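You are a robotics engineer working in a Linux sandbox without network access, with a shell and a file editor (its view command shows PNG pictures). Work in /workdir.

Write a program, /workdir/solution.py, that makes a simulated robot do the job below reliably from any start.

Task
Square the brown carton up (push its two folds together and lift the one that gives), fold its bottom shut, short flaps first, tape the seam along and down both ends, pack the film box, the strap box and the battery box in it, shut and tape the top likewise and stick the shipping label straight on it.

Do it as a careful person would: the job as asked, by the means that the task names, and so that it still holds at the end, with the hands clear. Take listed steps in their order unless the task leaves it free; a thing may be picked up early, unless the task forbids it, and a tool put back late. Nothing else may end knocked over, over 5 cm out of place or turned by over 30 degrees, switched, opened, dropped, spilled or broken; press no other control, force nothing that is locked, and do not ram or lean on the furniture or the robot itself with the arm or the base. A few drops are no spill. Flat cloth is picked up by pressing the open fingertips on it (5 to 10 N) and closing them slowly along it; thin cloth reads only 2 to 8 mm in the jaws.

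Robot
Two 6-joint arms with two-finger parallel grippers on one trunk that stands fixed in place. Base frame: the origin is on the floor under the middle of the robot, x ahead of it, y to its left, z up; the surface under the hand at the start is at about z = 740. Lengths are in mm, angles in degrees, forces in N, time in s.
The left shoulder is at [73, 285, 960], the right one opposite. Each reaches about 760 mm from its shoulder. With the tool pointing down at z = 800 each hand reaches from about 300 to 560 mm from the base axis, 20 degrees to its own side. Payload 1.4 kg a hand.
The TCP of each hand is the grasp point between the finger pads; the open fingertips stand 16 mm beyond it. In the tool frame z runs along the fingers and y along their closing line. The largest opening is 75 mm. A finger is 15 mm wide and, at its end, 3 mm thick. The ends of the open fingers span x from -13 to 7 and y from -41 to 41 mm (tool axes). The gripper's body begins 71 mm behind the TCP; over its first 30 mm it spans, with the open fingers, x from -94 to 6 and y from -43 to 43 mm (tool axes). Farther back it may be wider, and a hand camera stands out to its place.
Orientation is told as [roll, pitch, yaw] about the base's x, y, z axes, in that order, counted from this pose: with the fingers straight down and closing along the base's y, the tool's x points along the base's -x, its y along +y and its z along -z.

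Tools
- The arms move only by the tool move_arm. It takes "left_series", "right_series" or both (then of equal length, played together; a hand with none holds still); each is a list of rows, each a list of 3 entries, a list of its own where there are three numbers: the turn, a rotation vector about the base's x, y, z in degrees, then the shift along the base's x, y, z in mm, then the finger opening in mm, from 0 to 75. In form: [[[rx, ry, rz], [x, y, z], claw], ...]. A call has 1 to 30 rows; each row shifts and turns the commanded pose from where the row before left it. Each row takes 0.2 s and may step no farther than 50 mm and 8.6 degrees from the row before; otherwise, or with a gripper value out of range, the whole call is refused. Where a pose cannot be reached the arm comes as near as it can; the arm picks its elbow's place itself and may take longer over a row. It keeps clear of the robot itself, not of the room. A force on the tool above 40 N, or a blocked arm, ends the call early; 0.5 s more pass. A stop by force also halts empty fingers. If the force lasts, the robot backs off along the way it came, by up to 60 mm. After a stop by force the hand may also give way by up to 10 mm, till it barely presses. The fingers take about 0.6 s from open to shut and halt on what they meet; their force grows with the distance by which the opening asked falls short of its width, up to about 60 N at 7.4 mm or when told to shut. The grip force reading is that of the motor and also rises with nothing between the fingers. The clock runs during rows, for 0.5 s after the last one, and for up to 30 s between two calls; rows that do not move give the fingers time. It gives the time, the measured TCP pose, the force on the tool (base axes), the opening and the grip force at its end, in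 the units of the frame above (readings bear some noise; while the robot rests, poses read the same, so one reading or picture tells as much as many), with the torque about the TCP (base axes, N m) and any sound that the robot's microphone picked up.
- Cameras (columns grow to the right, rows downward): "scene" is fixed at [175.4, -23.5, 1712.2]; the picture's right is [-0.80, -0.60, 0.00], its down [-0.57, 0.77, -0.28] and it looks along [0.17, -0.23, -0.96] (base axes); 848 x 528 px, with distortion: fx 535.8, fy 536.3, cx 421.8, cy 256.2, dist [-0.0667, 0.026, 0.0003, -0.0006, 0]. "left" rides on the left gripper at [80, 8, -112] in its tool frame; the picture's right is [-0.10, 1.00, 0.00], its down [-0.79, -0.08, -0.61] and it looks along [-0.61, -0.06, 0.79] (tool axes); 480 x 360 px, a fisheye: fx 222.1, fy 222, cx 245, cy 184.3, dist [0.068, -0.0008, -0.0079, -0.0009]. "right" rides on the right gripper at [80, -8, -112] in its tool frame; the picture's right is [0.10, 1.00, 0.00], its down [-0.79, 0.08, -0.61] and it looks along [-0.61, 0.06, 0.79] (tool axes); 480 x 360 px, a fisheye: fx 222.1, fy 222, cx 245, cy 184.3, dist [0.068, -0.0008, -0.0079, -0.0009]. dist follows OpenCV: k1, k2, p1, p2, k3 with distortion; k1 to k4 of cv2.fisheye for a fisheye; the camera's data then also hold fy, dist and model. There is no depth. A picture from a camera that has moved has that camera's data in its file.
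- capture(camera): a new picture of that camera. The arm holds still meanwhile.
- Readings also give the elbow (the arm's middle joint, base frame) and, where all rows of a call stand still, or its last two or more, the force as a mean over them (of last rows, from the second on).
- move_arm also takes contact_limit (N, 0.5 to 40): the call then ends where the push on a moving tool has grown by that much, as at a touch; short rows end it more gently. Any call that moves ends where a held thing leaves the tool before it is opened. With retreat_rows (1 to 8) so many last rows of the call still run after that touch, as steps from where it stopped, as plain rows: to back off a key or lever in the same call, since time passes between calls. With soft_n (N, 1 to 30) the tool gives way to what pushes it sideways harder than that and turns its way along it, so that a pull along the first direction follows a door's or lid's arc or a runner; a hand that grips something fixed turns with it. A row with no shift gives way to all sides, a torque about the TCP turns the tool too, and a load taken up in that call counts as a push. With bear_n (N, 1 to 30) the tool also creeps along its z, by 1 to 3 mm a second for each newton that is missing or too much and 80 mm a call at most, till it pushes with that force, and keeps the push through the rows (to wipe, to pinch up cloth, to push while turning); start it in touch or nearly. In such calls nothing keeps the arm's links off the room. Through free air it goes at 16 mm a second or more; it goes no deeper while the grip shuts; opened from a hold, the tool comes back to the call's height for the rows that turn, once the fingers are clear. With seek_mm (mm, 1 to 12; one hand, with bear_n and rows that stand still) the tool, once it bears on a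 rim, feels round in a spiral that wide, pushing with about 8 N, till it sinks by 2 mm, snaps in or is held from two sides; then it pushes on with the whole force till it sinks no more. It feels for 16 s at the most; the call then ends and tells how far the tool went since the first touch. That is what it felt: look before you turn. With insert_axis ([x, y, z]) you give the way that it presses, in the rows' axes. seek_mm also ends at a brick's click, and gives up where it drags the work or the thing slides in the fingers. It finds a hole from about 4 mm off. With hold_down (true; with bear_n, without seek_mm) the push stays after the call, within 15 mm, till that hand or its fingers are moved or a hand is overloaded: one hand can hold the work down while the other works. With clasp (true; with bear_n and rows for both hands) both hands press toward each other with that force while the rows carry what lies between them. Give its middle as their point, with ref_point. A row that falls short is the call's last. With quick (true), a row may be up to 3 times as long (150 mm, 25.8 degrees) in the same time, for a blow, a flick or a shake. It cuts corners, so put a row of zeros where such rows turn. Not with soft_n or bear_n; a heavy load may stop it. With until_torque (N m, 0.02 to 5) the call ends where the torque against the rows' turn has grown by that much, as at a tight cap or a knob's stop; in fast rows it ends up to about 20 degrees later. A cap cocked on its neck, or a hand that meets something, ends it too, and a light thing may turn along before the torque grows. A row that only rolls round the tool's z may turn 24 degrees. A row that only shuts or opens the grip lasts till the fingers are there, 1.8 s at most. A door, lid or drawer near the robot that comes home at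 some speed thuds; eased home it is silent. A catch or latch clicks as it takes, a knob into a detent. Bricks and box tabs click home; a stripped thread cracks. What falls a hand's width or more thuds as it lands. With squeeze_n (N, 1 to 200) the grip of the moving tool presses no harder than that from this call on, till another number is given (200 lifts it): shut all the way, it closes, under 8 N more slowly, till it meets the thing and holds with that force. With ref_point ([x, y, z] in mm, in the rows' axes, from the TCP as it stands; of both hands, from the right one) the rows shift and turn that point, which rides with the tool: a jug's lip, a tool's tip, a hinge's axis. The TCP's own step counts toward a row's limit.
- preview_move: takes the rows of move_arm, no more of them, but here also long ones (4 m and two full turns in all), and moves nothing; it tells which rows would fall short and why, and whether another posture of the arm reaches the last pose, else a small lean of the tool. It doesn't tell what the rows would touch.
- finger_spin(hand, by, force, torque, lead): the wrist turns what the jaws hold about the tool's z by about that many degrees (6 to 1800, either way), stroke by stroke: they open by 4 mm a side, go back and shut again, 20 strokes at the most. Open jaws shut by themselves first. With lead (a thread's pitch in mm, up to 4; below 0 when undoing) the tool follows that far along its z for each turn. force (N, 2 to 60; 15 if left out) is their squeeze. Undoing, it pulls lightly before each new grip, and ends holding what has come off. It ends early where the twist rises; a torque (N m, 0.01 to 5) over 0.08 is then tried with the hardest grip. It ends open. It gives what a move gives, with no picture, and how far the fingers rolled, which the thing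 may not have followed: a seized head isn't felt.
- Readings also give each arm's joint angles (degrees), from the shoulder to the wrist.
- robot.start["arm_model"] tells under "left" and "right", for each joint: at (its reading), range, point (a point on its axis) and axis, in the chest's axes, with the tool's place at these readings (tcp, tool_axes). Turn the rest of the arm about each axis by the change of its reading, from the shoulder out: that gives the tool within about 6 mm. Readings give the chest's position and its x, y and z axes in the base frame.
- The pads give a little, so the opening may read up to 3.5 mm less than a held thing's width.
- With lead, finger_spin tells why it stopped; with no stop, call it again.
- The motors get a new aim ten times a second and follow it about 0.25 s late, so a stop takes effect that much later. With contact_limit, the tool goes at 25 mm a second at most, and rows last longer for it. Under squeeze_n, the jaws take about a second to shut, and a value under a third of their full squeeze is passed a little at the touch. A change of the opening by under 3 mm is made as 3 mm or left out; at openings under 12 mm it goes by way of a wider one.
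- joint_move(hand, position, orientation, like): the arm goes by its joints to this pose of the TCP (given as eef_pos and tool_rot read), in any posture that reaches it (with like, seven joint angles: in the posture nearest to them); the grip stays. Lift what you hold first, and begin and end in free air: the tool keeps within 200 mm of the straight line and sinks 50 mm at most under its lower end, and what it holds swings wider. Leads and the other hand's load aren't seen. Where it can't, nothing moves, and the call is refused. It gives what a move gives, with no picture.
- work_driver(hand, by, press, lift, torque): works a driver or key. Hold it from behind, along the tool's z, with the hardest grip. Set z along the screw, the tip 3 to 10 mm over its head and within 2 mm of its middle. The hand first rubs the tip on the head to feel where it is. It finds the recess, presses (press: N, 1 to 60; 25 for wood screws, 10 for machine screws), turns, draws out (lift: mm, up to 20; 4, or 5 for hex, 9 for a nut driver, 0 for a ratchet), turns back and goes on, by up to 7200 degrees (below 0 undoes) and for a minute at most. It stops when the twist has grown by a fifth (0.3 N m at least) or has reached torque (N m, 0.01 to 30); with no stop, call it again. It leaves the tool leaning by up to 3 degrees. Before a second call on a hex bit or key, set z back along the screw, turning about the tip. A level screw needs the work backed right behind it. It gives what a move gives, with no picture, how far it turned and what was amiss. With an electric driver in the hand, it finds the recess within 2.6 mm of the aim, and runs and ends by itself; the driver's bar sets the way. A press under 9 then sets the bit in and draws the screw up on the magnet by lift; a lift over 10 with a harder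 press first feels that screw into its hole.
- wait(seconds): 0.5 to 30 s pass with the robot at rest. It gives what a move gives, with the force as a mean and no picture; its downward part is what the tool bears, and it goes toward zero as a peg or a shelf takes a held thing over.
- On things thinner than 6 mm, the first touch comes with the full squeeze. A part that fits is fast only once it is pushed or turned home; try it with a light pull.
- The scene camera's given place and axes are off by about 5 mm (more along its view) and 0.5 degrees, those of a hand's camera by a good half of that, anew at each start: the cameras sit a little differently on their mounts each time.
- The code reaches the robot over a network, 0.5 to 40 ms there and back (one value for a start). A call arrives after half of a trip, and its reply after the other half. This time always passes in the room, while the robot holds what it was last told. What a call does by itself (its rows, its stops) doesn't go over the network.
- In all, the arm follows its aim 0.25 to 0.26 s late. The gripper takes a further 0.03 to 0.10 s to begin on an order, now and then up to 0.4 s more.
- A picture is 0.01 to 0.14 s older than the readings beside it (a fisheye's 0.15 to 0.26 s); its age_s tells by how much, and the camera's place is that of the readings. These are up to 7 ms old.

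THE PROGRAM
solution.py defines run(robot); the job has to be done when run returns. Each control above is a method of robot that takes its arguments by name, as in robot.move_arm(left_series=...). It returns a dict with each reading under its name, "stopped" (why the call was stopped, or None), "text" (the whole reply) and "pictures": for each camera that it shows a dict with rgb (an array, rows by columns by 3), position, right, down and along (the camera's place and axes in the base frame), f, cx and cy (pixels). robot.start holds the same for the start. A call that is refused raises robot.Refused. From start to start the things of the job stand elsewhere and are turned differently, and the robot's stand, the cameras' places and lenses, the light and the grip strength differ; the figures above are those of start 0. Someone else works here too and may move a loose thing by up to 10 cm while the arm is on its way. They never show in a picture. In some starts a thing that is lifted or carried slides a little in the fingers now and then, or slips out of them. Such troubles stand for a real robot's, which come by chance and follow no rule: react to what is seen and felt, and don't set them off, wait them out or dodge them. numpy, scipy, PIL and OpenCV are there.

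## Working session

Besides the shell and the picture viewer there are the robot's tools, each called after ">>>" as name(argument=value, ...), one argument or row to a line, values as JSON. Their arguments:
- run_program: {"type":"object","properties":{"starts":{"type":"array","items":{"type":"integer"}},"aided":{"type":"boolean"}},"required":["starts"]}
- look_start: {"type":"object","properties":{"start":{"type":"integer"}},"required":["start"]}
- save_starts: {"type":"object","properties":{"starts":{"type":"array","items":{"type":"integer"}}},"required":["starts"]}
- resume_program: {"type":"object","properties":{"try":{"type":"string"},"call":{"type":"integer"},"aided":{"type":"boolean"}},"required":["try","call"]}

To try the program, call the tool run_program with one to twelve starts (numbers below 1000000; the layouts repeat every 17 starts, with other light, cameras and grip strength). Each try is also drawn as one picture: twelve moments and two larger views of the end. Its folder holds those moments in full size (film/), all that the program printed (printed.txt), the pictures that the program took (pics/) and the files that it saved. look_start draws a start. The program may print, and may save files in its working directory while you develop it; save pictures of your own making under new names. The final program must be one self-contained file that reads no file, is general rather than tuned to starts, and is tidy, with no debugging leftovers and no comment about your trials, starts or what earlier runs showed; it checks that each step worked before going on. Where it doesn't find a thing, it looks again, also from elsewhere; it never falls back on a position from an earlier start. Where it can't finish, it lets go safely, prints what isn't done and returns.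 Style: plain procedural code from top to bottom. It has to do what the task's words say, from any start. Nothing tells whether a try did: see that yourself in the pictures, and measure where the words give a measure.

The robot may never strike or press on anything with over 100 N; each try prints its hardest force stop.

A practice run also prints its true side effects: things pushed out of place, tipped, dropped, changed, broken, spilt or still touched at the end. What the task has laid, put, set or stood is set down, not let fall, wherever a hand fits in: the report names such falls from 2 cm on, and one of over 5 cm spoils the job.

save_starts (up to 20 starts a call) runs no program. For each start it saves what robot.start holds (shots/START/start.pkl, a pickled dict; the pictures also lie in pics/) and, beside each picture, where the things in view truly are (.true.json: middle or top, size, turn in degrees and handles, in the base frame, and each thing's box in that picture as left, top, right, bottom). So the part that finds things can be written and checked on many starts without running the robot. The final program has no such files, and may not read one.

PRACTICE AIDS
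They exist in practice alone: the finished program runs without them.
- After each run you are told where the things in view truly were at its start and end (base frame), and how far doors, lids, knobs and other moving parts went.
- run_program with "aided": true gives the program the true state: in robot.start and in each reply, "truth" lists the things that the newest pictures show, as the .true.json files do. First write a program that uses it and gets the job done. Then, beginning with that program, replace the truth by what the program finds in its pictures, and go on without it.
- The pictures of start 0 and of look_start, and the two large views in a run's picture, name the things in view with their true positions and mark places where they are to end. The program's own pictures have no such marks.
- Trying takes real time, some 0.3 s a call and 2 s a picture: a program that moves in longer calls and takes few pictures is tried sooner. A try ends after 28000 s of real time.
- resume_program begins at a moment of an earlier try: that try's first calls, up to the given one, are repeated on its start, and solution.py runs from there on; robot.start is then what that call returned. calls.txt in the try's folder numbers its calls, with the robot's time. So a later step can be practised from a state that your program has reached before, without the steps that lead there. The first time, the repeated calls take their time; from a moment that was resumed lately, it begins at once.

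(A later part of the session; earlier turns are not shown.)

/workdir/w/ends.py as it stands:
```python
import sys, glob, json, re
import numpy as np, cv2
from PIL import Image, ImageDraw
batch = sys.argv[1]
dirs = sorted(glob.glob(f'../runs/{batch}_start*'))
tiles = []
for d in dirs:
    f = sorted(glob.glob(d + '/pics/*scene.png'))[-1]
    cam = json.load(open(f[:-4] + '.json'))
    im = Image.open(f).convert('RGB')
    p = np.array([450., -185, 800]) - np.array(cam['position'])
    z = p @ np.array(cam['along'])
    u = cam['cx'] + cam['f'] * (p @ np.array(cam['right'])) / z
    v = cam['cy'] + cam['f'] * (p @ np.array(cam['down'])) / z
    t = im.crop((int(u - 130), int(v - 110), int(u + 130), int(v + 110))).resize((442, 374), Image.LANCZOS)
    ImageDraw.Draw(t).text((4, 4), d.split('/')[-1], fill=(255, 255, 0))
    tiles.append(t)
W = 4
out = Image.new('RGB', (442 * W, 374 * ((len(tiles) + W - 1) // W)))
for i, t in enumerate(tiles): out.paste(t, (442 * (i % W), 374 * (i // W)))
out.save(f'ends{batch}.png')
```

>>> run_program(
  starts=[539,546,547,548,549,550,551,552,553,554,555,556],
)

```text
start 539: the program ran to its end; ended at 1578 s after 712 calls; force stops 0; side effects: none; picture: runs/140_start539/film.png
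truly, at the start (base frame, mm): brown carton middle [387.0, -297.0, 742.0], turned -107.0 degrees; film box middle [430.0, -77.0, 759.0], turned -96.0 degrees; brown carton inside top [345.0, -283.0, 818.0], turned -107.0 degrees; strap box middle [286.0, -63.0, 760.0], turned 106.0 degrees; battery box middle [329.0, 142.0, 755.0], turned -158.0 degrees; shipping label middle [528.0, 49.0, 815.0], turned -89.0 degrees; brown carton left bottom flap middle [317.0, -238.0, 748.0], turned to 0.0 degrees (shut 90.0, open 0.0); brown carton front bottom flap middle [302.0, -270.0, 742.0], turned to 0.0 degrees (shut 90.0, open 0.0); brown carton left wall middle [398.0, -263.0, 748.0], turned to 2.0 degrees (shut 90.0, open 0.0); brown carton back bottom flap middle [258.0, -413.0, 751.0], turned to 0.0 degrees (shut 90.0, open 0.0); brown carton back wall middle [343.0, -440.0, 751.0], turned to 178.0 degrees (shut 90.0, open 0.0); brown carton left top flap middle [479.0, -288.0, 748.0], turned to 0.0 degrees (shut 90.0, open 0.0); brown carton front top flap middle [472.0, -323.0, 742.0], turned to 0.0 degrees (shut 90.0, open 0.0); brown carton right bottom flap middle [251.0, -448.0, 744.0], turned to -0.0 degrees (shut 90.0, open 0.0); brown carton right wall middle [332.0, -473.0, 744.0], turned to 2.0 degrees (shut 90.0, open 0.0); brown carton back top flap middle [427.0, -466.0, 751.0], turned to 0.0 degrees (shut 90.0, open 0.0)
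truly, at the end (base frame, mm): brown carton middle [503.0, -190.0, 792.0], turned -91.0 degrees; shipping label middle [459.0, -198.0, 845.0], turned 174.0 degrees
truly, parts that move: brown carton left bottom flap turns from 90 (shut) to 0 (open) degrees: 0 at the start, 0 to 160.7 on the way, 89.7 at the end; brown carton front bottom flap turns from 90 (shut) to 0 (open) degrees: 0 at the start, -1.5 to 90.4 on the way, 89.9 at the end; brown carton left wall turns from 90 (shut) to 0 (open) degrees: 2 at the start, 2 to 135 on the way, 89 at the end; brown carton back bottom flap turns from 90 (shut) to 0 (open) degrees: 0 at the start, -14.8 to 90 on the way, 90 at the end; brown carton back wall turns from 90 (shut) to 0 (open) degrees: 178 at the start, 45 to 178 on the way, 91 at the end; brown carton left top flap turns from 90 (shut) to 0 (open) degrees: 0 at the start, 0 to 134.4 on the way, 89.9 at the end; brown carton front top flap turns from 90 (shut) to 0 (open) degrees: 0 at the start, -1.3 to 90.3 on the way, 90.2 at the end; brown carton right bottom flap turns from 90 (shut) to 0 (open) degrees: -0 at the start, -0 to 159.4 on the way, 89.7 at the end
The carton is packed, taped and labelled.

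start 546: the program ran to its end; ended at 1543 s after 685 calls; force stops 0; side effects: none; picture: runs/140_start546/film.png
truly, at the start (base frame, mm): brown carton middle [450.0, -255.0, 742.0], turned -90.0 degrees; film box middle [575.0, -94.0, 759.0], turned 159.0 degrees; brown carton inside top [405.0, -255.0, 818.0], turned -90.0 degrees; strap box middle [371.0, -16.0, 760.0], turned -1.0 degrees; battery box middle [455.0, 103.0, 755.0], turned -18.0 degrees; shipping label middle [555.0, 50.0, 815.0], turned -90.0 degrees; brown carton left bottom flap middle [365.0, -220.0, 748.0], turned to 0.0 degrees (shut 90.0, open 0.0); brown carton front bottom flap middle [361.0, -255.0, 742.0], turned to 0.0 degrees (shut 90.0, open 0.0); brown carton left wall middle [450.0, -220.0, 748.0], turned to 2.0 degrees (shut 90.0, open 0.0); brown carton back bottom flap middle [361.0, -405.0, 751.0], turned to 0.0 degrees (shut 90.0, open 0.0); brown carton back wall middle [450.0, -405.0, 751.0], turned to 178.0 degrees (shut 90.0, open 0.0); brown carton left top flap middle [535.0, -220.0, 748.0], turned to 0.0 degrees (shut 90.0, open 0.0); brown carton front top flap middle [539.0, -255.0, 742.0], turned to 0.0 degrees (shut 90.0, open 0.0); brown carton back top flap middle [539.0, -405.0, 751.0], turned to 0.0 degrees (shut 90.0, open 0.0); label feeder middle [581.0, 50.0, 777.0], turned -90.0 degrees; red tape gun middle [464.0, -666.0, 769.0], turned 10.0 degrees
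truly, at the end (base frame, mm): brown carton middle [471.0, -173.0, 792.0], turned -90.0 degrees; shipping label middle [424.0, -170.0, 845.0], turned -179.0 degrees
truly, parts that move: brown carton left bottom flap turns from 90 (shut) to 0 (open) degrees: 0 at the start, 0 to 156.1 on the way, 89.7 at the end; brown carton front bottom flap turns from 90 (shut) to 0 (open) degrees: 0 at the start, 0 to 90.3 on the way, 90 at the end; brown carton left wall turns from 90 (shut) to 0 (open) degrees: 2 at the start, 2 to 135 on the way, 89 at the end; brown carton back bottom flap turns from 90 (shut) to 0 (open) degrees: 0 at the start, -10.5 to 90 on the way, 90 at the end; brown carton back wall turns from 90 (shut) to 0 (open) degrees: 178 at the start, 45 to 178 on the way, 91 at the end; brown carton left top flap turns from 90 (shut) to 0 (open) degrees: 0 at the start, 0 to 134.3 on the way, 89.8 at the end; brown carton front top flap turns from 90 (shut) to 0 (open) degrees: 0 at the start, -0.5 to 90.3 on the way, 90.1 at the end; brown carton back top flap turns from 90 (shut) to 0 (open) degrees: 0 at the start, -3.6 to 90.3 on the way, 90 at the end
The carton is packed, taped and labelled.

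start 547: the program ran to its end; ended at 1469 s after 670 calls; force stops 0; side effects: none; picture: runs/140_start547/film.png
truly, at the start (base frame, mm): brown carton middle [458.0, -169.0, 742.0], turned -97.0 degrees; film box middle [540.0, 37.0, 759.0], turned -99.0 degrees; brown carton inside top [413.0, -163.0, 818.0], turned -97.0 degrees; strap box middle [375.0, 62.0, 760.0], turned 147.0 degrees; battery box middle [533.0, 206.0, 755.0], turned 91.0 degrees; shipping label middle [653.0, 169.0, 815.0], turned -125.0 degrees; brown carton front bottom flap middle [369.0, -157.0, 742.0], turned to 0.0 degrees (shut 90.0, open 0.0); brown carton left bottom flap middle [378.0, -123.0, 748.0], turned to 0.0 degrees (shut 90.0, open 0.0); brown carton back bottom flap middle [350.0, -306.0, 751.0], turned to 0.0 degrees (shut 90.0, open 0.0); brown carton left wall middle [462.0, -134.0, 748.0], turned to 2.0 degrees (shut 90.0, open 0.0); brown carton back wall middle [439.0, -317.0, 751.0], turned to 178.0 degrees (shut 90.0, open 0.0); brown carton left top flap middle [546.0, -144.0, 748.0], turned to 0.0 degrees (shut 90.0, open 0.0); brown carton front top flap middle [546.0, -180.0, 742.0], turned to 0.0 degrees (shut 90.0, open 0.0); brown carton back top flap middle [527.0, -328.0, 751.0], turned to 0.0 degrees (shut 90.0, open 0.0); carton leaflet middle [760.0, -244.0, 873.0], turned -94.0 degrees
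truly, at the end (base frame, mm): brown carton middle [499.0, -189.0, 792.0], turned -90.0 degrees; shipping label middle [449.0, -190.0, 846.0], turned 179.0 degrees
truly, parts that move: brown carton front bottom flap turns from 90 (shut) to 0 (open) degrees: 0 at the start, 0 to 90.3 on the way, 90 at the end; brown carton left bottom flap turns from 90 (shut) to 0 (open) degrees: 0 at the start, 0 to 152.2 on the way, 89.7 at the end; brown carton back bottom flap turns from 90 (shut) to 0 (open) degrees: 0 at the start, -19.2 to 89.9 on the way, 89.9 at the end; brown carton left wall turns from 90 (shut) to 0 (open) degrees: 2 at the start, 2 to 135 on the way, 89.3 at the end; brown carton back wall turns from 90 (shut) to 0 (open) degrees: 178 at the start, 45 to 178 on the way, 90.7 at the end; brown carton left top flap turns from 90 (shut) to 0 (open) degrees: 0 at the start, 0 to 134.3 on the way, 89.8 at the end; brown carton front top flap turns from 90 (shut) to 0 (open) degrees: 0 at the start, -0.8 to 90.3 on the way, 90.1 at the end; brown carton back top flap turns from 90 (shut) to 0 (open) degrees: 0 at the start, -3.9 to 89.9 on the way, 89.6 at the end
The carton is packed, taped and labelled.

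start 548: the program ran to its end; ended at 1802 s after 813 calls; force stops 0; side effects: none; picture: runs/140_start548/film.png
truly, at the start (base frame, mm): brown carton middle [429.0, -92.0, 742.0], turned -87.0 degrees; film box middle [505.0, 111.0, 759.0], turned 12.0 degrees; brown carton inside top [385.0, -94.0, 818.0], turned -87.0 degrees; strap box middle [359.0, 144.0, 760.0], turned 35.0 degrees; battery box middle [299.0, 252.0, 755.0], turned -76.0 degrees; shipping label middle [504.0, 303.0, 815.0], turned -73.0 degrees; brown carton left bottom flap middle [343.0, -62.0, 748.0], turned to 0.0 degrees (shut 90.0, open 0.0); brown carton front bottom flap middle [341.0, -97.0, 742.0], turned to 0.0 degrees (shut 90.0, open 0.0); brown carton left wall middle [427.0, -57.0, 748.0], turned to 2.0 degrees (shut 90.0, open 0.0); brown carton back bottom flap middle [349.0, -247.0, 751.0], turned to 0.0 degrees (shut 90.0, open 0.0); brown carton back wall middle [437.0, -242.0, 751.0], turned to 178.0 degrees (shut 90.0, open 0.0); label feeder middle [528.0, 310.0, 777.0], turned -73.0 degrees; brown carton left top flap middle [512.0, -52.0, 748.0], turned to 0.0 degrees (shut 90.0, open 0.0); brown carton front top flap middle [518.0, -87.0, 742.0], turned to 0.0 degrees (shut 90.0, open 0.0); brown carton back top flap middle [526.0, -237.0, 751.0], turned to 0.0 degrees (shut 90.0, open 0.0); red tape gun middle [414.0, -466.0, 769.0], turned 10.0 degrees
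truly, at the end (base frame, mm): brown carton middle [496.0, -175.0, 792.0], turned -89.0 degrees; shipping label middle [459.0, -176.0, 845.0], turned -179.0 degrees
truly, parts that move: brown carton left bottom flap turns from 90 (shut) to 0 (open) degrees: 0 at the start, 0 to 155 on the way, 89.7 at the end; brown carton front bottom flap turns from 90 (shut) to 0 (open) degrees: 0 at the start, -1.5 to 90.3 on the way, 90 at the end; brown carton left wall turns from 90 (shut) to 0 (open) degrees: 2 at the start, 2 to 135 on the way, 88.9 at the end; brown carton back bottom flap turns from 90 (shut) to 0 (open) degrees: 0 at the start, -21 to 90.3 on the way, 90 at the end; brown carton back wall turns from 90 (shut) to 0 (open) degrees: 178 at the start, 45 to 178 on the way, 91.1 at the end; brown carton left top flap turns from 90 (shut) to 0 (open) degrees: 0 at the start, 0 to 132.3 on the way, 89.9 at the end; brown carton front top flap turns from 90 (shut) to 0 (open) degrees: 0 at the start, -2.4 to 90.3 on the way, 90.2 at the end; brown carton back top flap turns from 90 (shut) to 0 (open) degrees: 0 at the start, -4 to 90.1 on the way, 89.7 at the end
Trying to tape one end of the bottom: the tape gun has slipped out.
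The carton is packed, taped and labelled.

start 549: the program ran to its end; ended at 1610 s after 726 calls; force stops 0; side effects: none; picture: runs/140_start549/film.png
truly, at the start (base frame, mm): brown carton middle [360.0, -220.0, 742.0], turned -78.0 degrees; film box middle [563.0, -100.0, 759.0], turned -13.0 degrees; brown carton inside top [316.0, -230.0, 818.0], turned -78.0 degrees; strap box middle [355.0, -21.0, 760.0], turned -143.0 degrees; battery box middle [267.0, 148.0, 755.0], turned -52.0 degrees; shipping label middle [496.0, 157.0, 815.0], turned -104.0 degrees; brown carton left wall middle [353.0, -186.0, 748.0], turned to 2.0 degrees (shut 90.0, open 0.0); brown carton left bottom flap middle [270.0, -204.0, 748.0], turned to 0.0 degrees (shut 90.0, open 0.0); brown carton front bottom flap middle [273.0, -239.0, 742.0], turned to 0.0 degrees (shut 90.0, open 0.0); brown carton left top flap middle [436.0, -168.0, 748.0], turned to 0.0 degrees (shut 90.0, open 0.0); brown carton front top flap middle [447.0, -202.0, 742.0], turned to 0.0 degrees (shut 90.0, open 0.0); brown carton back wall middle [392.0, -367.0, 751.0], turned to 178.0 degrees (shut 90.0, open 0.0); brown carton back bottom flap middle [305.0, -385.0, 751.0], turned to 0.0 degrees (shut 90.0, open 0.0); brown carton back top flap middle [478.0, -348.0, 751.0], turned to 0.0 degrees (shut 90.0, open 0.0); label feeder middle [521.0, 151.0, 777.0], turned -104.0 degrees
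truly, at the end (base frame, mm): brown carton middle [500.0, -179.0, 792.0], turned -87.0 degrees; shipping label middle [458.0, -186.0, 845.0], turned -176.0 degrees
truly, parts that move: brown carton left wall turns from 90 (shut) to 0 (open) degrees: 2 at the start, 2 to 135 on the way, 89 at the end; brown carton left bottom flap turns from 90 (shut) to 0 (open) degrees: 0 at the start, 0 to 154.7 on the way, 89.7 at the end; brown carton front bottom flap turns from 90 (shut) to 0 (open) degrees: 0 at the start, 0 to 90.3 on the way, 90 at the end; brown carton left top flap turns from 90 (shut) to 0 (open) degrees: 0 at the start, 0 to 134.4 on the way, 89.9 at the end; brown carton front top flap turns from 90 (shut) to 0 (open) degrees: 0 at the start, -0.2 to 90.3 on the way, 90.2 at the end; brown carton back wall turns from 90 (shut) to 0 (open) degrees: 178 at the start, 45 to 178 on the way, 91 at the end; brown carton back bottom flap turns from 90 (shut) to 0 (open) degrees: 0 at the start, -10.6 to 90.3 on the way, 90 at the end; brown carton back top flap turns from 90 (shut) to 0 (open) degrees: 0 at the start, -3.2 to 90.3 on the way, 90 at the end
Trying to tape the other end of the top: the tape gun has slipped out.
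The carton is packed, taped and labelled.

start 550: the program ran to its end; ended at 1620 s after 717 calls; force stops 0; side effects: none; picture: runs/140_start550/film.png
truly, at the start (base frame, mm): brown carton middle [400.0, -205.0, 742.0], turned -90.0 degrees; film box middle [585.0, -34.0, 759.0], turned -140.0 degrees; brown carton inside top [355.0, -205.0, 818.0], turned -90.0 degrees; strap box middle [379.0, -10.0, 760.0], turned -82.0 degrees; battery box middle [251.0, 42.0, 755.0], turned 142.0 degrees; shipping label middle [505.0, 100.0, 815.0], turned -90.0 degrees; brown carton back bottom flap middle [311.0, -355.0, 751.0], turned to 0.0 degrees (shut 90.0, open 0.0); brown carton back wall middle [400.0, -355.0, 751.0], turned to 178.0 degrees (shut 90.0, open 0.0); brown carton front bottom flap middle [311.0, -205.0, 742.0], turned to 0.0 degrees (shut 90.0, open 0.0); brown carton left bottom flap middle [315.0, -170.0, 748.0], turned to 0.0 degrees (shut 90.0, open 0.0); brown carton left wall middle [400.0, -170.0, 748.0], turned to 2.0 degrees (shut 90.0, open 0.0); brown carton back top flap middle [489.0, -355.0, 751.0], turned to 0.0 degrees (shut 90.0, open 0.0); brown carton front top flap middle [489.0, -205.0, 742.0], turned to 0.0 degrees (shut 90.0, open 0.0); brown carton left top flap middle [485.0, -170.0, 748.0], turned to 0.0 degrees (shut 90.0, open 0.0); red tape gun middle [414.0, -616.0, 769.0], turned 10.0 degrees; label feeder middle [531.0, 100.0, 777.0], turned -90.0 degrees
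truly, at the end (base frame, mm): brown carton middle [493.0, -199.0, 792.0], turned -88.0 degrees; shipping label middle [449.0, -202.0, 845.0], turned 180.0 degrees
truly, parts that move: brown carton back bottom flap turns from 90 (shut) to 0 (open) degrees: 0 at the start, -10.2 to 89.9 on the way, 89.9 at the end; brown carton back wall turns from 90 (shut) to 0 (open) degrees: 178 at the start, 45 to 178 on the way, 91 at the end; brown carton front bottom flap turns from 90 (shut) to 0 (open) degrees: 0 at the start, 0 to 90.3 on the way, 90 at the end; brown carton left bottom flap turns from 90 (shut) to 0 (open) degrees: 0 at the start, 0 to 153.6 on the way, 89.7 at the end; brown carton left wall turns from 90 (shut) to 0 (open) degrees: 2 at the start, 2 to 135 on the way, 89 at the end; brown carton back top flap turns from 90 (shut) to 0 (open) degrees: 0 at the start, -4.1 to 90 on the way, 89.7 at the end; brown carton front top flap turns from 90 (shut) to 0 (open) degrees: 0 at the start, -0.8 to 90.3 on the way, 90.2 at the end; brown carton left top flap turns from 90 (shut) to 0 (open) degrees: 0 at the start, 0 to 134.3 on the way, 89.9 at the end
The carton is packed, taped and labelled.

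start 551: the program ran to its end; ended at 1610 s after 719 calls; force stops 0; side effects: none; picture: runs/140_start551/film.png
truly, at the start (base frame, mm): brown carton middle [391.0, -138.0, 742.0], turned -86.0 degrees; film box middle [529.0, 60.0, 759.0], turned 175.0 degrees; brown carton inside top [346.0, -141.0, 818.0], turned -86.0 degrees; strap box middle [367.0, 78.0, 760.0], turned 55.0 degrees; battery box middle [363.0, 308.0, 755.0], turned 100.0 degrees; shipping label middle [500.0, 229.0, 815.0], turned -72.0 degrees; brown carton left bottom flap middle [304.0, -109.0, 748.0], turned to 0.0 degrees (shut 90.0, open 0.0); brown carton front bottom flap middle [302.0, -144.0, 742.0], turned to 0.0 degrees (shut 90.0, open 0.0); label feeder middle [525.0, 237.0, 777.0], turned -72.0 degrees; brown carton left wall middle [388.0, -103.0, 748.0], turned to 2.0 degrees (shut 90.0, open 0.0); brown carton back bottom flap middle [313.0, -294.0, 751.0], turned to 0.0 degrees (shut 90.0, open 0.0); brown carton back wall middle [401.0, -288.0, 751.0], turned to 178.0 degrees (shut 90.0, open 0.0); brown carton right bottom flap middle [319.0, -329.0, 744.0], turned to -0.0 degrees (shut 90.0, open 0.0); brown carton left top flap middle [473.0, -97.0, 748.0], turned to 0.0 degrees (shut 90.0, open 0.0); brown carton front top flap middle [480.0, -132.0, 742.0], turned to 0.0 degrees (shut 90.0, open 0.0); brown carton right wall middle [404.0, -323.0, 744.0], turned to 2.0 degrees (shut 90.0, open 0.0)
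truly, at the end (base frame, mm): brown carton middle [494.0, -175.0, 792.0], turned -91.0 degrees; shipping label middle [454.0, -179.0, 845.0], turned 179.0 degrees
truly, parts that move: brown carton left bottom flap turns from 90 (shut) to 0 (open) degrees: 0 at the start, 0 to 155.5 on the way, 89.7 at the end; brown carton front bottom flap turns from 90 (shut) to 0 (open) degrees: 0 at the start, 0 to 90.4 on the way, 90 at the end; brown carton left wall turns from 90 (shut) to 0 (open) degrees: 2 at the start, 2 to 135 on the way, 88.9 at the end; brown carton back bottom flap turns from 90 (shut) to 0 (open) degrees: 0 at the start, -9.7 to 90 on the way, 90 at the end; brown carton back wall turns from 90 (shut) to 0 (open) degrees: 178 at the start, 45 to 178 on the way, 91.1 at the end; brown carton right bottom flap turns from 90 (shut) to 0 (open) degrees: -0 at the start, -0 to 155.1 on the way, 89.7 at the end; brown carton left top flap turns from 90 (shut) to 0 (open) degrees: 0 at the start, -0.1 to 134.2 on the way, 89.9 at the end; brown carton front top flap turns from 90 (shut) to 0 (open) degrees: 0 at the start, -0.5 to 90.3 on the way, 90.2 at the end
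The carton is packed, taped and labelled.

start 552: the program ran to its end; ended at 1456 s after 661 calls; force stops 0; side effects: none; picture: runs/140_start552/film.png
truly, at the start (base frame, mm): brown carton middle [475.0, -157.0, 742.0], turned -91.0 degrees; film box middle [542.0, 49.0, 759.0], turned -7.0 degrees; brown carton inside top [430.0, -156.0, 818.0], turned -91.0 degrees; strap box middle [399.0, 57.0, 760.0], turned -156.0 degrees; battery box middle [361.0, 163.0, 755.0], turned -52.0 degrees; shipping label middle [530.0, 216.0, 815.0], turned -103.0 degrees; brown carton front bottom flap middle [386.0, -156.0, 742.0], turned to 0.0 degrees (shut 90.0, open 0.0); brown carton left bottom flap middle [390.0, -121.0, 748.0], turned to 0.0 degrees (shut 90.0, open 0.0); brown carton back bottom flap middle [383.0, -305.0, 751.0], turned to 0.0 degrees (shut 90.0, open 0.0); brown carton left wall middle [475.0, -122.0, 748.0], turned to 2.0 degrees (shut 90.0, open 0.0); brown carton back wall middle [472.0, -307.0, 751.0], turned to 178.0 degrees (shut 90.0, open 0.0); brown carton front top flap middle [563.0, -159.0, 742.0], turned to 0.0 degrees (shut 90.0, open 0.0); brown carton left top flap middle [560.0, -124.0, 748.0], turned to 0.0 degrees (shut 90.0, open 0.0); brown carton back top flap middle [560.0, -309.0, 751.0], turned to 0.0 degrees (shut 90.0, open 0.0); label feeder middle [555.0, 211.0, 777.0], turned -103.0 degrees; red tape gun middle [514.0, -566.0, 769.0], turned 10.0 degrees
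truly, at the end (base frame, mm): brown carton middle [498.0, -179.0, 792.0], turned -89.0 degrees; shipping label middle [454.0, -181.0, 845.0], turned -180.0 degrees
truly, parts that move: brown carton front bottom flap turns from 90 (shut) to 0 (open) degrees: 0 at the start, 0 to 90.3 on the way, 90.1 at the end; brown carton left bottom flap turns from 90 (shut) to 0 (open) degrees: 0 at the start, 0 to 156.3 on the way, 89.7 at the end; brown carton back bottom flap turns from 90 (shut) to 0 (open) degrees: 0 at the start, -8.8 to 90.1 on the way, 90 at the end; brown carton left wall turns from 90 (shut) to 0 (open) degrees: 2 at the start, 2 to 135 on the way, 88.9 at the end; brown carton back wall turns from 90 (shut) to 0 (open) degrees: 178 at the start, 45 to 178 on the way, 91.1 at the end; brown carton front top flap turns from 90 (shut) to 0 (open) degrees: 0 at the start, -0.3 to 90.3 on the way, 90.2 at the end; brown carton left top flap turns from 90 (shut) to 0 (open) degrees: 0 at the start, 0 to 132.4 on the way, 89.8 at the end; brown carton back top flap turns from 90 (shut) to 0 (open) degrees: 0 at the start, -4.5 to 90 on the way, 89.7 at the end
The carton is packed, taped and labelled.

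start 553: the program ran to its end; ended at 1465 s after 659 calls; force stops 0; side effects: none; picture: runs/140_start553/film.png
truly, at the start (base frame, mm): brown carton middle [290.0, -83.0, 742.0], turned -90.0 degrees; film box middle [482.0, 106.0, 759.0], turned 173.0 degrees; brown carton inside top [245.0, -83.0, 818.0], turned -90.0 degrees; strap box middle [348.0, 175.0, 760.0], turned 11.0 degrees; battery box middle [359.0, 276.0, 755.0], turned -166.0 degrees; shipping label middle [459.0, 227.0, 815.0], turned -96.0 degrees; brown carton left wall middle [290.0, -48.0, 748.0], turned to 2.0 degrees (shut 90.0, open 0.0); brown carton left bottom flap middle [205.0, -48.0, 748.0], turned to 0.0 degrees (shut 90.0, open 0.0); brown carton front bottom flap middle [201.0, -83.0, 742.0], turned to 0.0 degrees (shut 90.0, open 0.0); brown carton left top flap middle [375.0, -48.0, 748.0], turned to 0.0 degrees (shut 90.0, open 0.0); label feeder middle [485.0, 224.0, 777.0], turned -96.0 degrees; brown carton front top flap middle [379.0, -83.0, 742.0], turned to 0.0 degrees (shut 90.0, open 0.0); brown carton back wall middle [290.0, -233.0, 751.0], turned to 178.0 degrees (shut 90.0, open 0.0); brown carton back bottom flap middle [202.0, -233.0, 751.0], turned to 0.0 degrees (shut 90.0, open 0.0); brown carton back top flap middle [379.0, -233.0, 751.0], turned to 0.0 degrees (shut 90.0, open 0.0)
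truly, at the end (base frame, mm): brown carton middle [475.0, -178.0, 792.0], turned -87.0 degrees; shipping label middle [434.0, -184.0, 845.0], turned -174.0 degrees
truly, parts that move: brown carton left wall turns from 90 (shut) to 0 (open) degrees: 2 at the start, 2 to 135 on the way, 88.9 at the end; brown carton left bottom flap turns from 90 (shut) to 0 (open) degrees: 0 at the start, 0 to 154.5 on the way, 89.7 at the end; brown carton front bottom flap turns from 90 (shut) to 0 (open) degrees: 0 at the start, 0 to 90.4 on the way, 90 at the end; brown carton left top flap turns from 90 (shut) to 0 (open) degrees: 0 at the start, 0 to 132.3 on the way, 89.8 at the end; brown carton front top flap turns from 90 (shut) to 0 (open) degrees: 0 at the start, 0 to 90.3 on the way, 90.2 at the end; brown carton back wall turns from 90 (shut) to 0 (open) degrees: 178 at the start, 45 to 178 on the way, 91.1 at the end; brown carton back bottom flap turns from 90 (shut) to 0 (open) degrees: 0 at the start, -10.6 to 90.4 on the way, 90 at the end; brown carton back top flap turns from 90 (shut) to 0 (open) degrees: 0 at the start, -2.8 to 90.3 on the way, 90 at the end
The carton is packed, taped and labelled.

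start 554: the program ran to its end; ended at 1540 s after 690 calls; force stops 0; side effects: none; picture: runs/140_start554/film.png
truly, at the start (base frame, mm): brown carton middle [546.0, -250.0, 742.0], turned -102.0 degrees; film box middle [609.0, -36.0, 759.0], turned 20.0 degrees; brown carton inside top [502.0, -240.0, 818.0], turned -102.0 degrees; strap box middle [468.0, -23.0, 760.0], turned 150.0 degrees; battery box middle [440.0, 110.0, 755.0], turned 75.0 degrees; shipping label middle [615.0, 176.0, 815.0], turned -117.0 degrees; brown carton front bottom flap middle [459.0, -231.0, 742.0], turned to 0.0 degrees (shut 90.0, open 0.0); brown carton left bottom flap middle [470.0, -198.0, 748.0], turned to 0.0 degrees (shut 90.0, open 0.0); brown carton back bottom flap middle [428.0, -378.0, 751.0], turned to 0.0 degrees (shut 90.0, open 0.0); brown carton right bottom flap middle [424.0, -413.0, 744.0], turned to -0.0 degrees (shut 90.0, open 0.0); brown carton left wall middle [553.0, -215.0, 748.0], turned to 2.0 degrees (shut 90.0, open 0.0); brown carton back wall middle [515.0, -396.0, 751.0], turned to 178.0 degrees (shut 90.0, open 0.0); brown carton left top flap middle [636.0, -233.0, 748.0], turned to 0.0 degrees (shut 90.0, open 0.0); brown carton front top flap middle [633.0, -268.0, 742.0], turned to 0.0 degrees (shut 90.0, open 0.0); brown carton back top flap middle [601.0, -415.0, 751.0], turned to 0.0 degrees (shut 90.0, open 0.0)
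truly, at the end (base frame, mm): brown carton middle [503.0, -180.0, 792.0], turned -87.0 degrees; shipping label middle [456.0, -188.0, 845.0], turned -177.0 degrees
truly, parts that move: brown carton front bottom flap turns from 90 (shut) to 0 (open) degrees: 0 at the start, 0 to 90.3 on the way, 90 at the end; brown carton left bottom flap turns from 90 (shut) to 0 (open) degrees: 0 at the start, 0 to 155 on the way, 89.7 at the end; brown carton back bottom flap turns from 90 (shut) to 0 (open) degrees: 0 at the start, -17.4 to 90.3 on the way, 90 at the end; brown carton right bottom flap turns from 90 (shut) to 0 (open) degrees: -0 at the start, -0 to 160.8 on the way, 89.7 at the end; brown carton left wall turns from 90 (shut) to 0 (open) degrees: 2 at the start, 2 to 135 on the way, 88.9 at the end; brown carton back wall turns from 90 (shut) to 0 (open) degrees: 178 at the start, 45 to 178 on the way, 91.1 at the end; brown carton left top flap turns from 90 (shut) to 0 (open) degrees: 0 at the start, -0.3 to 134.3 on the way, 89.9 at the end; brown carton front top flap turns from 90 (shut) to 0 (open) degrees: 0 at the start, -1.5 to 90.3 on the way, 90.2 at the end
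The carton is packed, taped and labelled.

start 555: the program ran to its end; ended at 2034 s after 908 calls; force stops 0; side effects: none; picture: runs/140_start555/film.png
truly, at the start (base frame, mm): brown carton middle [438.0, -129.0, 742.0], turned -58.0 degrees; film box middle [347.0, 106.0, 759.0], turned 178.0 degrees; brown carton inside top [400.0, -152.0, 818.0], turned -58.0 degrees; strap box middle [571.0, 90.0, 760.0], turned -21.0 degrees; battery box middle [434.0, 312.0, 755.0], turned 160.0 degrees; shipping label middle [570.0, 236.0, 815.0], turned -67.0 degrees; brown carton left bottom flap middle [348.0, -144.0, 748.0], turned to 0.0 degrees (shut 90.0, open 0.0); brown carton front bottom flap middle [363.0, -176.0, 742.0], turned to 0.0 degrees (shut 90.0, open 0.0); brown carton left wall middle [420.0, -99.0, 748.0], turned to 2.0 degrees (shut 90.0, open 0.0); brown carton back bottom flap middle [442.0, -303.0, 751.0], turned to 0.0 degrees (shut 90.0, open 0.0); brown carton left top flap middle [492.0, -54.0, 748.0], turned to 0.0 degrees (shut 90.0, open 0.0); brown carton front top flap middle [514.0, -82.0, 742.0], turned to 0.0 degrees (shut 90.0, open 0.0); brown carton back wall middle [518.0, -256.0, 751.0], turned to 178.0 degrees (shut 90.0, open 0.0); brown carton back top flap middle [593.0, -209.0, 751.0], turned to 0.0 degrees (shut 90.0, open 0.0); label feeder middle [594.0, 246.0, 777.0], turned -67.0 degrees
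truly, at the end (base frame, mm): brown carton middle [496.0, -175.0, 792.0], turned -87.0 degrees; shipping label middle [452.0, -177.0, 845.0], turned -177.0 degrees
truly, parts that move: brown carton left bottom flap turns from 90 (shut) to 0 (open) degrees: 0 at the start, 0 to 157.6 on the way, 89.7 at the end; brown carton front bottom flap turns from 90 (shut) to 0 (open) degrees: 0 at the start, -1.8 to 90.4 on the way, 90 at the end; brown carton left wall turns from 90 (shut) to 0 (open) degrees: 2 at the start, 2 to 135 on the way, 88.9 at the end; brown carton back bottom flap turns from 90 (shut) to 0 (open) degrees: 0 at the start, -17.5 to 90.2 on the way, 90 at the end; brown carton left top flap turns from 90 (shut) to 0 (open) degrees: 0 at the start, 0 to 132.3 on the way, 89.9 at the end; brown carton front top flap turns from 90 (shut) to 0 (open) degrees: 0 at the start, -0.8 to 90.3 on the way, 90.2 at the end; brown carton back wall turns from 90 (shut) to 0 (open) degrees: 178 at the start, 45 to 178 on the way, 91.1 at the end; brown carton back top flap turns from 90 (shut) to 0 (open) degrees: 0 at the start, -4 to 90.2 on the way, 89.9 at the end
Trying to tape the other end of the bottom: the tape gun has slid in the fingers.
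Trying to pack the second long box: an arm was stopped on its way.
Trying to tape one end of the top: the tape gun has slipped out.
The carton is packed, taped and labelled.

start 556: the program ran to its end; ended at 1592 s after 709 calls; force stops 0; side effects: none; picture: runs/140_start556/film.png
truly, at the start (base frame, mm): brown carton middle [387.0, -297.0, 742.0], turned -107.0 degrees; film box middle [430.0, -77.0, 759.0], turned -96.0 degrees; brown carton inside top [345.0, -283.0, 818.0], turned -107.0 degrees; strap box middle [286.0, -63.0, 760.0], turned 106.0 degrees; battery box middle [329.0, 142.0, 755.0], turned -158.0 degrees; shipping label middle [528.0, 49.0, 815.0], turned -89.0 degrees; brown carton front bottom flap middle [302.0, -270.0, 742.0], turned to 0.0 degrees (shut 90.0, open 0.0); brown carton back bottom flap middle [258.0, -413.0, 751.0], turned to 0.0 degrees (shut 90.0, open 0.0); brown carton left bottom flap middle [317.0, -238.0, 748.0], turned to 0.0 degrees (shut 90.0, open 0.0); brown carton back wall middle [343.0, -440.0, 751.0], turned to 178.0 degrees (shut 90.0, open 0.0); brown carton left wall middle [398.0, -263.0, 748.0], turned to 2.0 degrees (shut 90.0, open 0.0); brown carton front top flap middle [472.0, -323.0, 742.0], turned to 0.0 degrees (shut 90.0, open 0.0); brown carton left top flap middle [479.0, -288.0, 748.0], turned to 0.0 degrees (shut 90.0, open 0.0); brown carton back top flap middle [427.0, -466.0, 751.0], turned to 0.0 degrees (shut 90.0, open 0.0); label feeder middle [554.0, 50.0, 777.0], turned -89.0 degrees; red tape gun middle [414.0, -666.0, 769.0], turned 10.0 degrees
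truly, at the end (base frame, mm): brown carton middle [502.0, -179.0, 792.0], turned -87.0 degrees; shipping label middle [459.0, -183.0, 845.0], turned -175.0 degrees
truly, parts that move: brown carton front bottom flap turns from 90 (shut) to 0 (open) degrees: 0 at the start, 0 to 90.4 on the way, 90 at the end; brown carton back bottom flap turns from 90 (shut) to 0 (open) degrees: 0 at the start, -13.6 to 90.1 on the way, 90 at the end; brown carton left bottom flap turns from 90 (shut) to 0 (open) degrees: 0 at the start, 0 to 161.7 on the way, 89.7 at the end; brown carton back wall turns from 90 (shut) to 0 (open) degrees: 178 at the start, 45 to 178 on the way, 91.2 at the end; brown carton left wall turns from 90 (shut) to 0 (open) degrees: 2 at the start, 2 to 135 on the way, 88.8 at the end; brown carton front top flap turns from 90 (shut) to 0 (open) degrees: 0 at the start, -0.3 to 90.3 on the way, 90.2 at the end; brown carton left top flap turns from 90 (shut) to 0 (open) degrees: 0 at the start, 0 to 134.4 on the way, 89.8 at the end; brown carton back top flap turns from 90 (shut) to 0 (open) degrees: 0 at the start, -4.4 to 90.2 on the way, 89.9 at the end
Trying to square the carton up: it does not stay open.
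The carton is packed, taped and labelled.
```

```bash
cd /workdir/w; python3 ends.py 140; cmp sol_v13.py /workdir/solution.py && echo same; grep -n -i -E "truth|debug|DEV|open\(|\.save|start [0-9]|trial" /workdir/solution.py | head; sed -n 1,30p /workdir/solution.py; sed -n '/^def shutting/,/^def let_go/p' /workdir/solution.py
```

```text
same
"""Squares a carton up, shuts and tapes its bottom, packs three boxes, shuts and tapes its top, and labels it.

The arms are soft, so all moves are planned on a model of their joints: the command leads the wanted pose by what load
and friction will take from it, and a push is made by commanding the give that belongs to that force. Arms and cameras
are calibrated first, on the flat carton and the table's edges. Things are found by fitting coloured solids to pictures.
Each of the STEPS at the end looks first and raises Trouble if it has not worked; run() then lets go and does it again.

Lengths are in mm, angles in degrees and forces in N.
A place is (x, y, yaw). The carton's own y runs along its seam, the tape gun's own x from its handle to its roller.
A waypoint is (position, rotation matrix, wrench that the tool exerts, finger opening or None to keep it).
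A shape is a list of layers (colour, convex solids), of which a later one hides an earlier one.
"""
from contextlib import suppress
from itertools import chain, product

import cv2
import numpy as np
from scipy.spatial.transform import Rotation


class State:
    """What the program knows about the robot and the job.

    robot, reply, heard    the robot, its last reply, and the sounds that it has heard
    arm, errors, teal      the calibration: each arm's model, each camera's errors, and the table's colour in it
    aim, sent              each hand's last waypoint, and the pose that was commanded for it
    last, drag             each arm's last planned joint angles, and which way their friction acts
    claw, load             each hand's commanded opening, and the weight and centre of what it carries
    height, parking        the height at which hands cross the table, and where they wait
    edges, work            the table's near, far, right and left edge, and the place at which the carton is shut
def shutting(end):
    return [('fold the short %s flaps' % end, fold_short_flaps),
            ('fold the far %s flap' % end, fold_long_flap, 'far', 1),
            ('fold the near %s flap' % end, fold_long_flap, 'near', -1),
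            ('tape one end of the %s' % end, tape_end),
            ('turn the carton crosswise', turn_quarter, 0, HALF_WIDTH, 88),
            ('turn its other end to the tape gun', turn_quarter, 90, HALF_LENGTH, 54),
            ('tape the other end of the %s' % end, tape_end)]


STEPS = [('calibrate the cameras', survey),
         ('find the things', find_things),
         ('square the carton up', square_up),
         ('stand it bottom up', stand_up),
         *shutting('bottom'),
         ('turn the carton over', turn_over),
         ('pack the first long box', pack, 'film box', 'strap box'),
         ('pack the second long box', pack, 'film box', 'strap box'),
         ('pack the battery box', pack, 'battery box'),
         ('slide the carton to where it can be shut', back_to_work_place),
         *shutting('top'),
         ('put the tape gun straight', straighten_gun),
         ('take the label', fetch_label),
         ('lay it on the carton', lay_label),
         ('press it down straight', press_label)]


def let_go():
```

View /workdir/w/ends140.png

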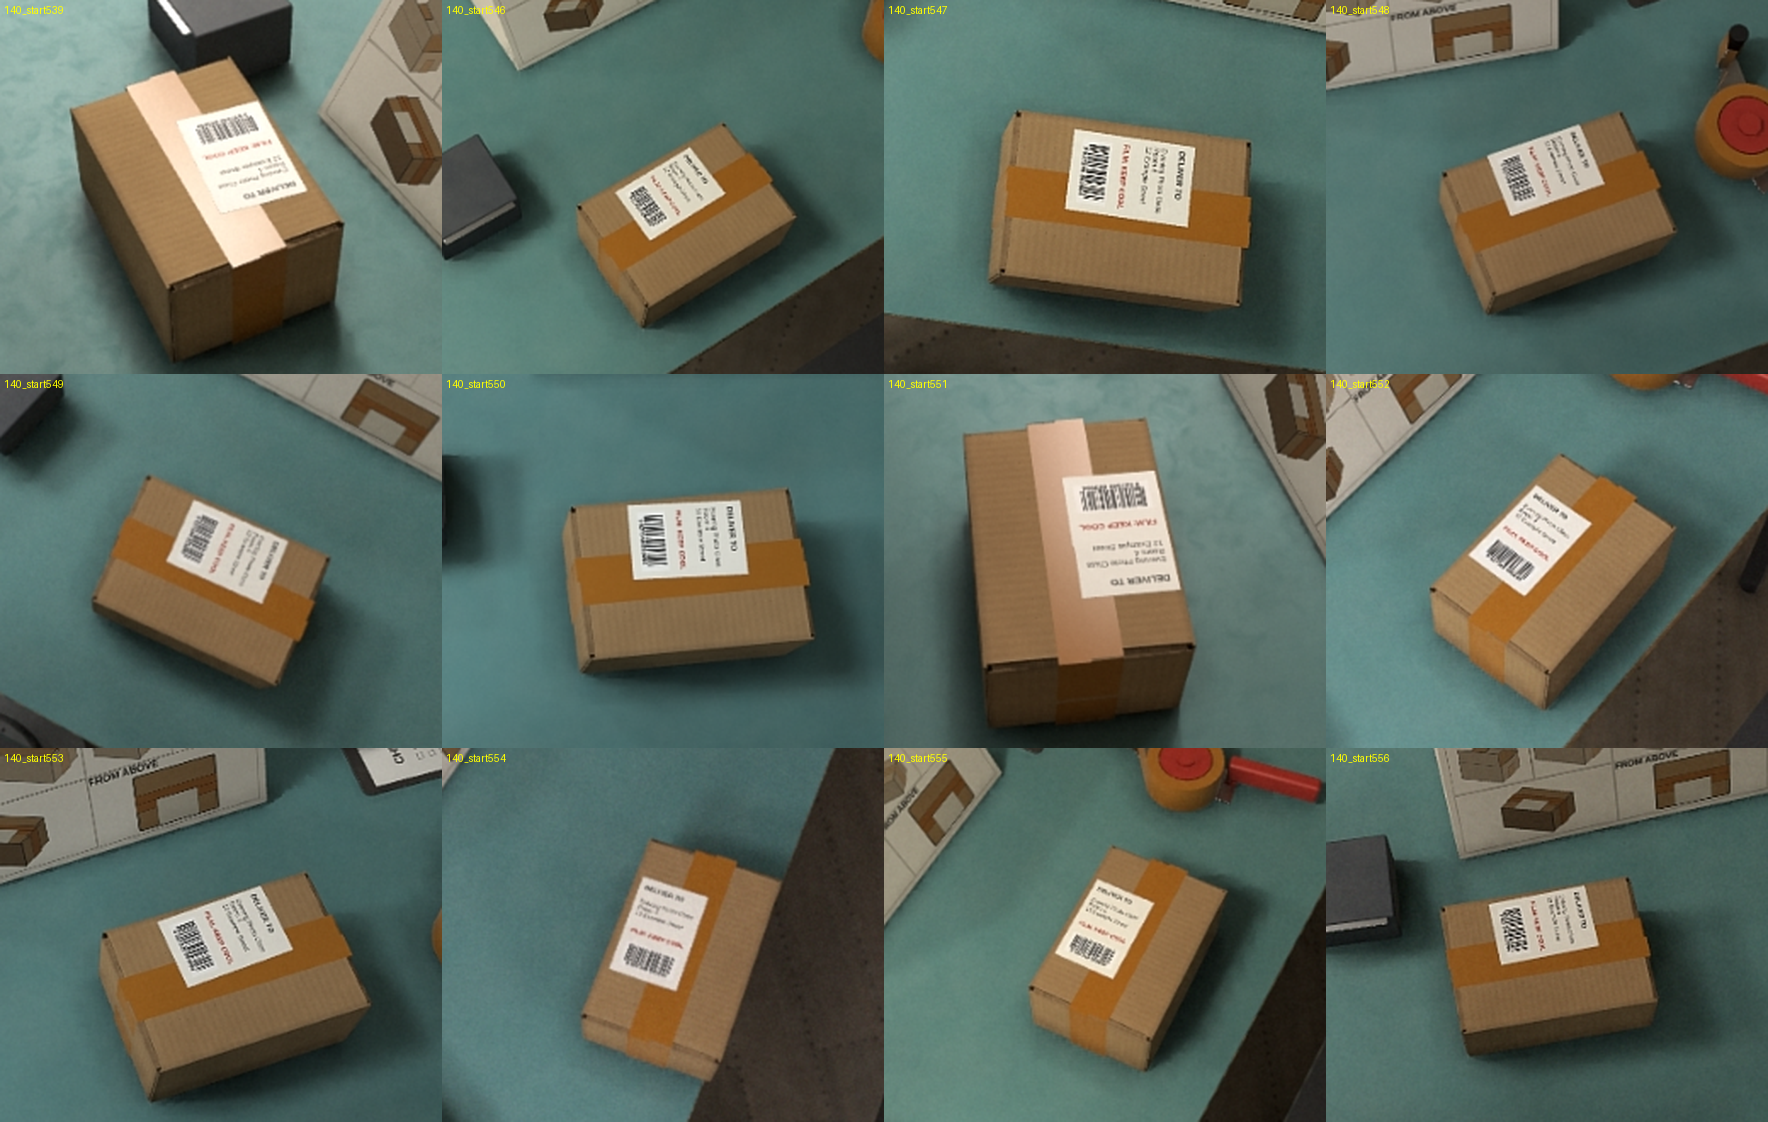

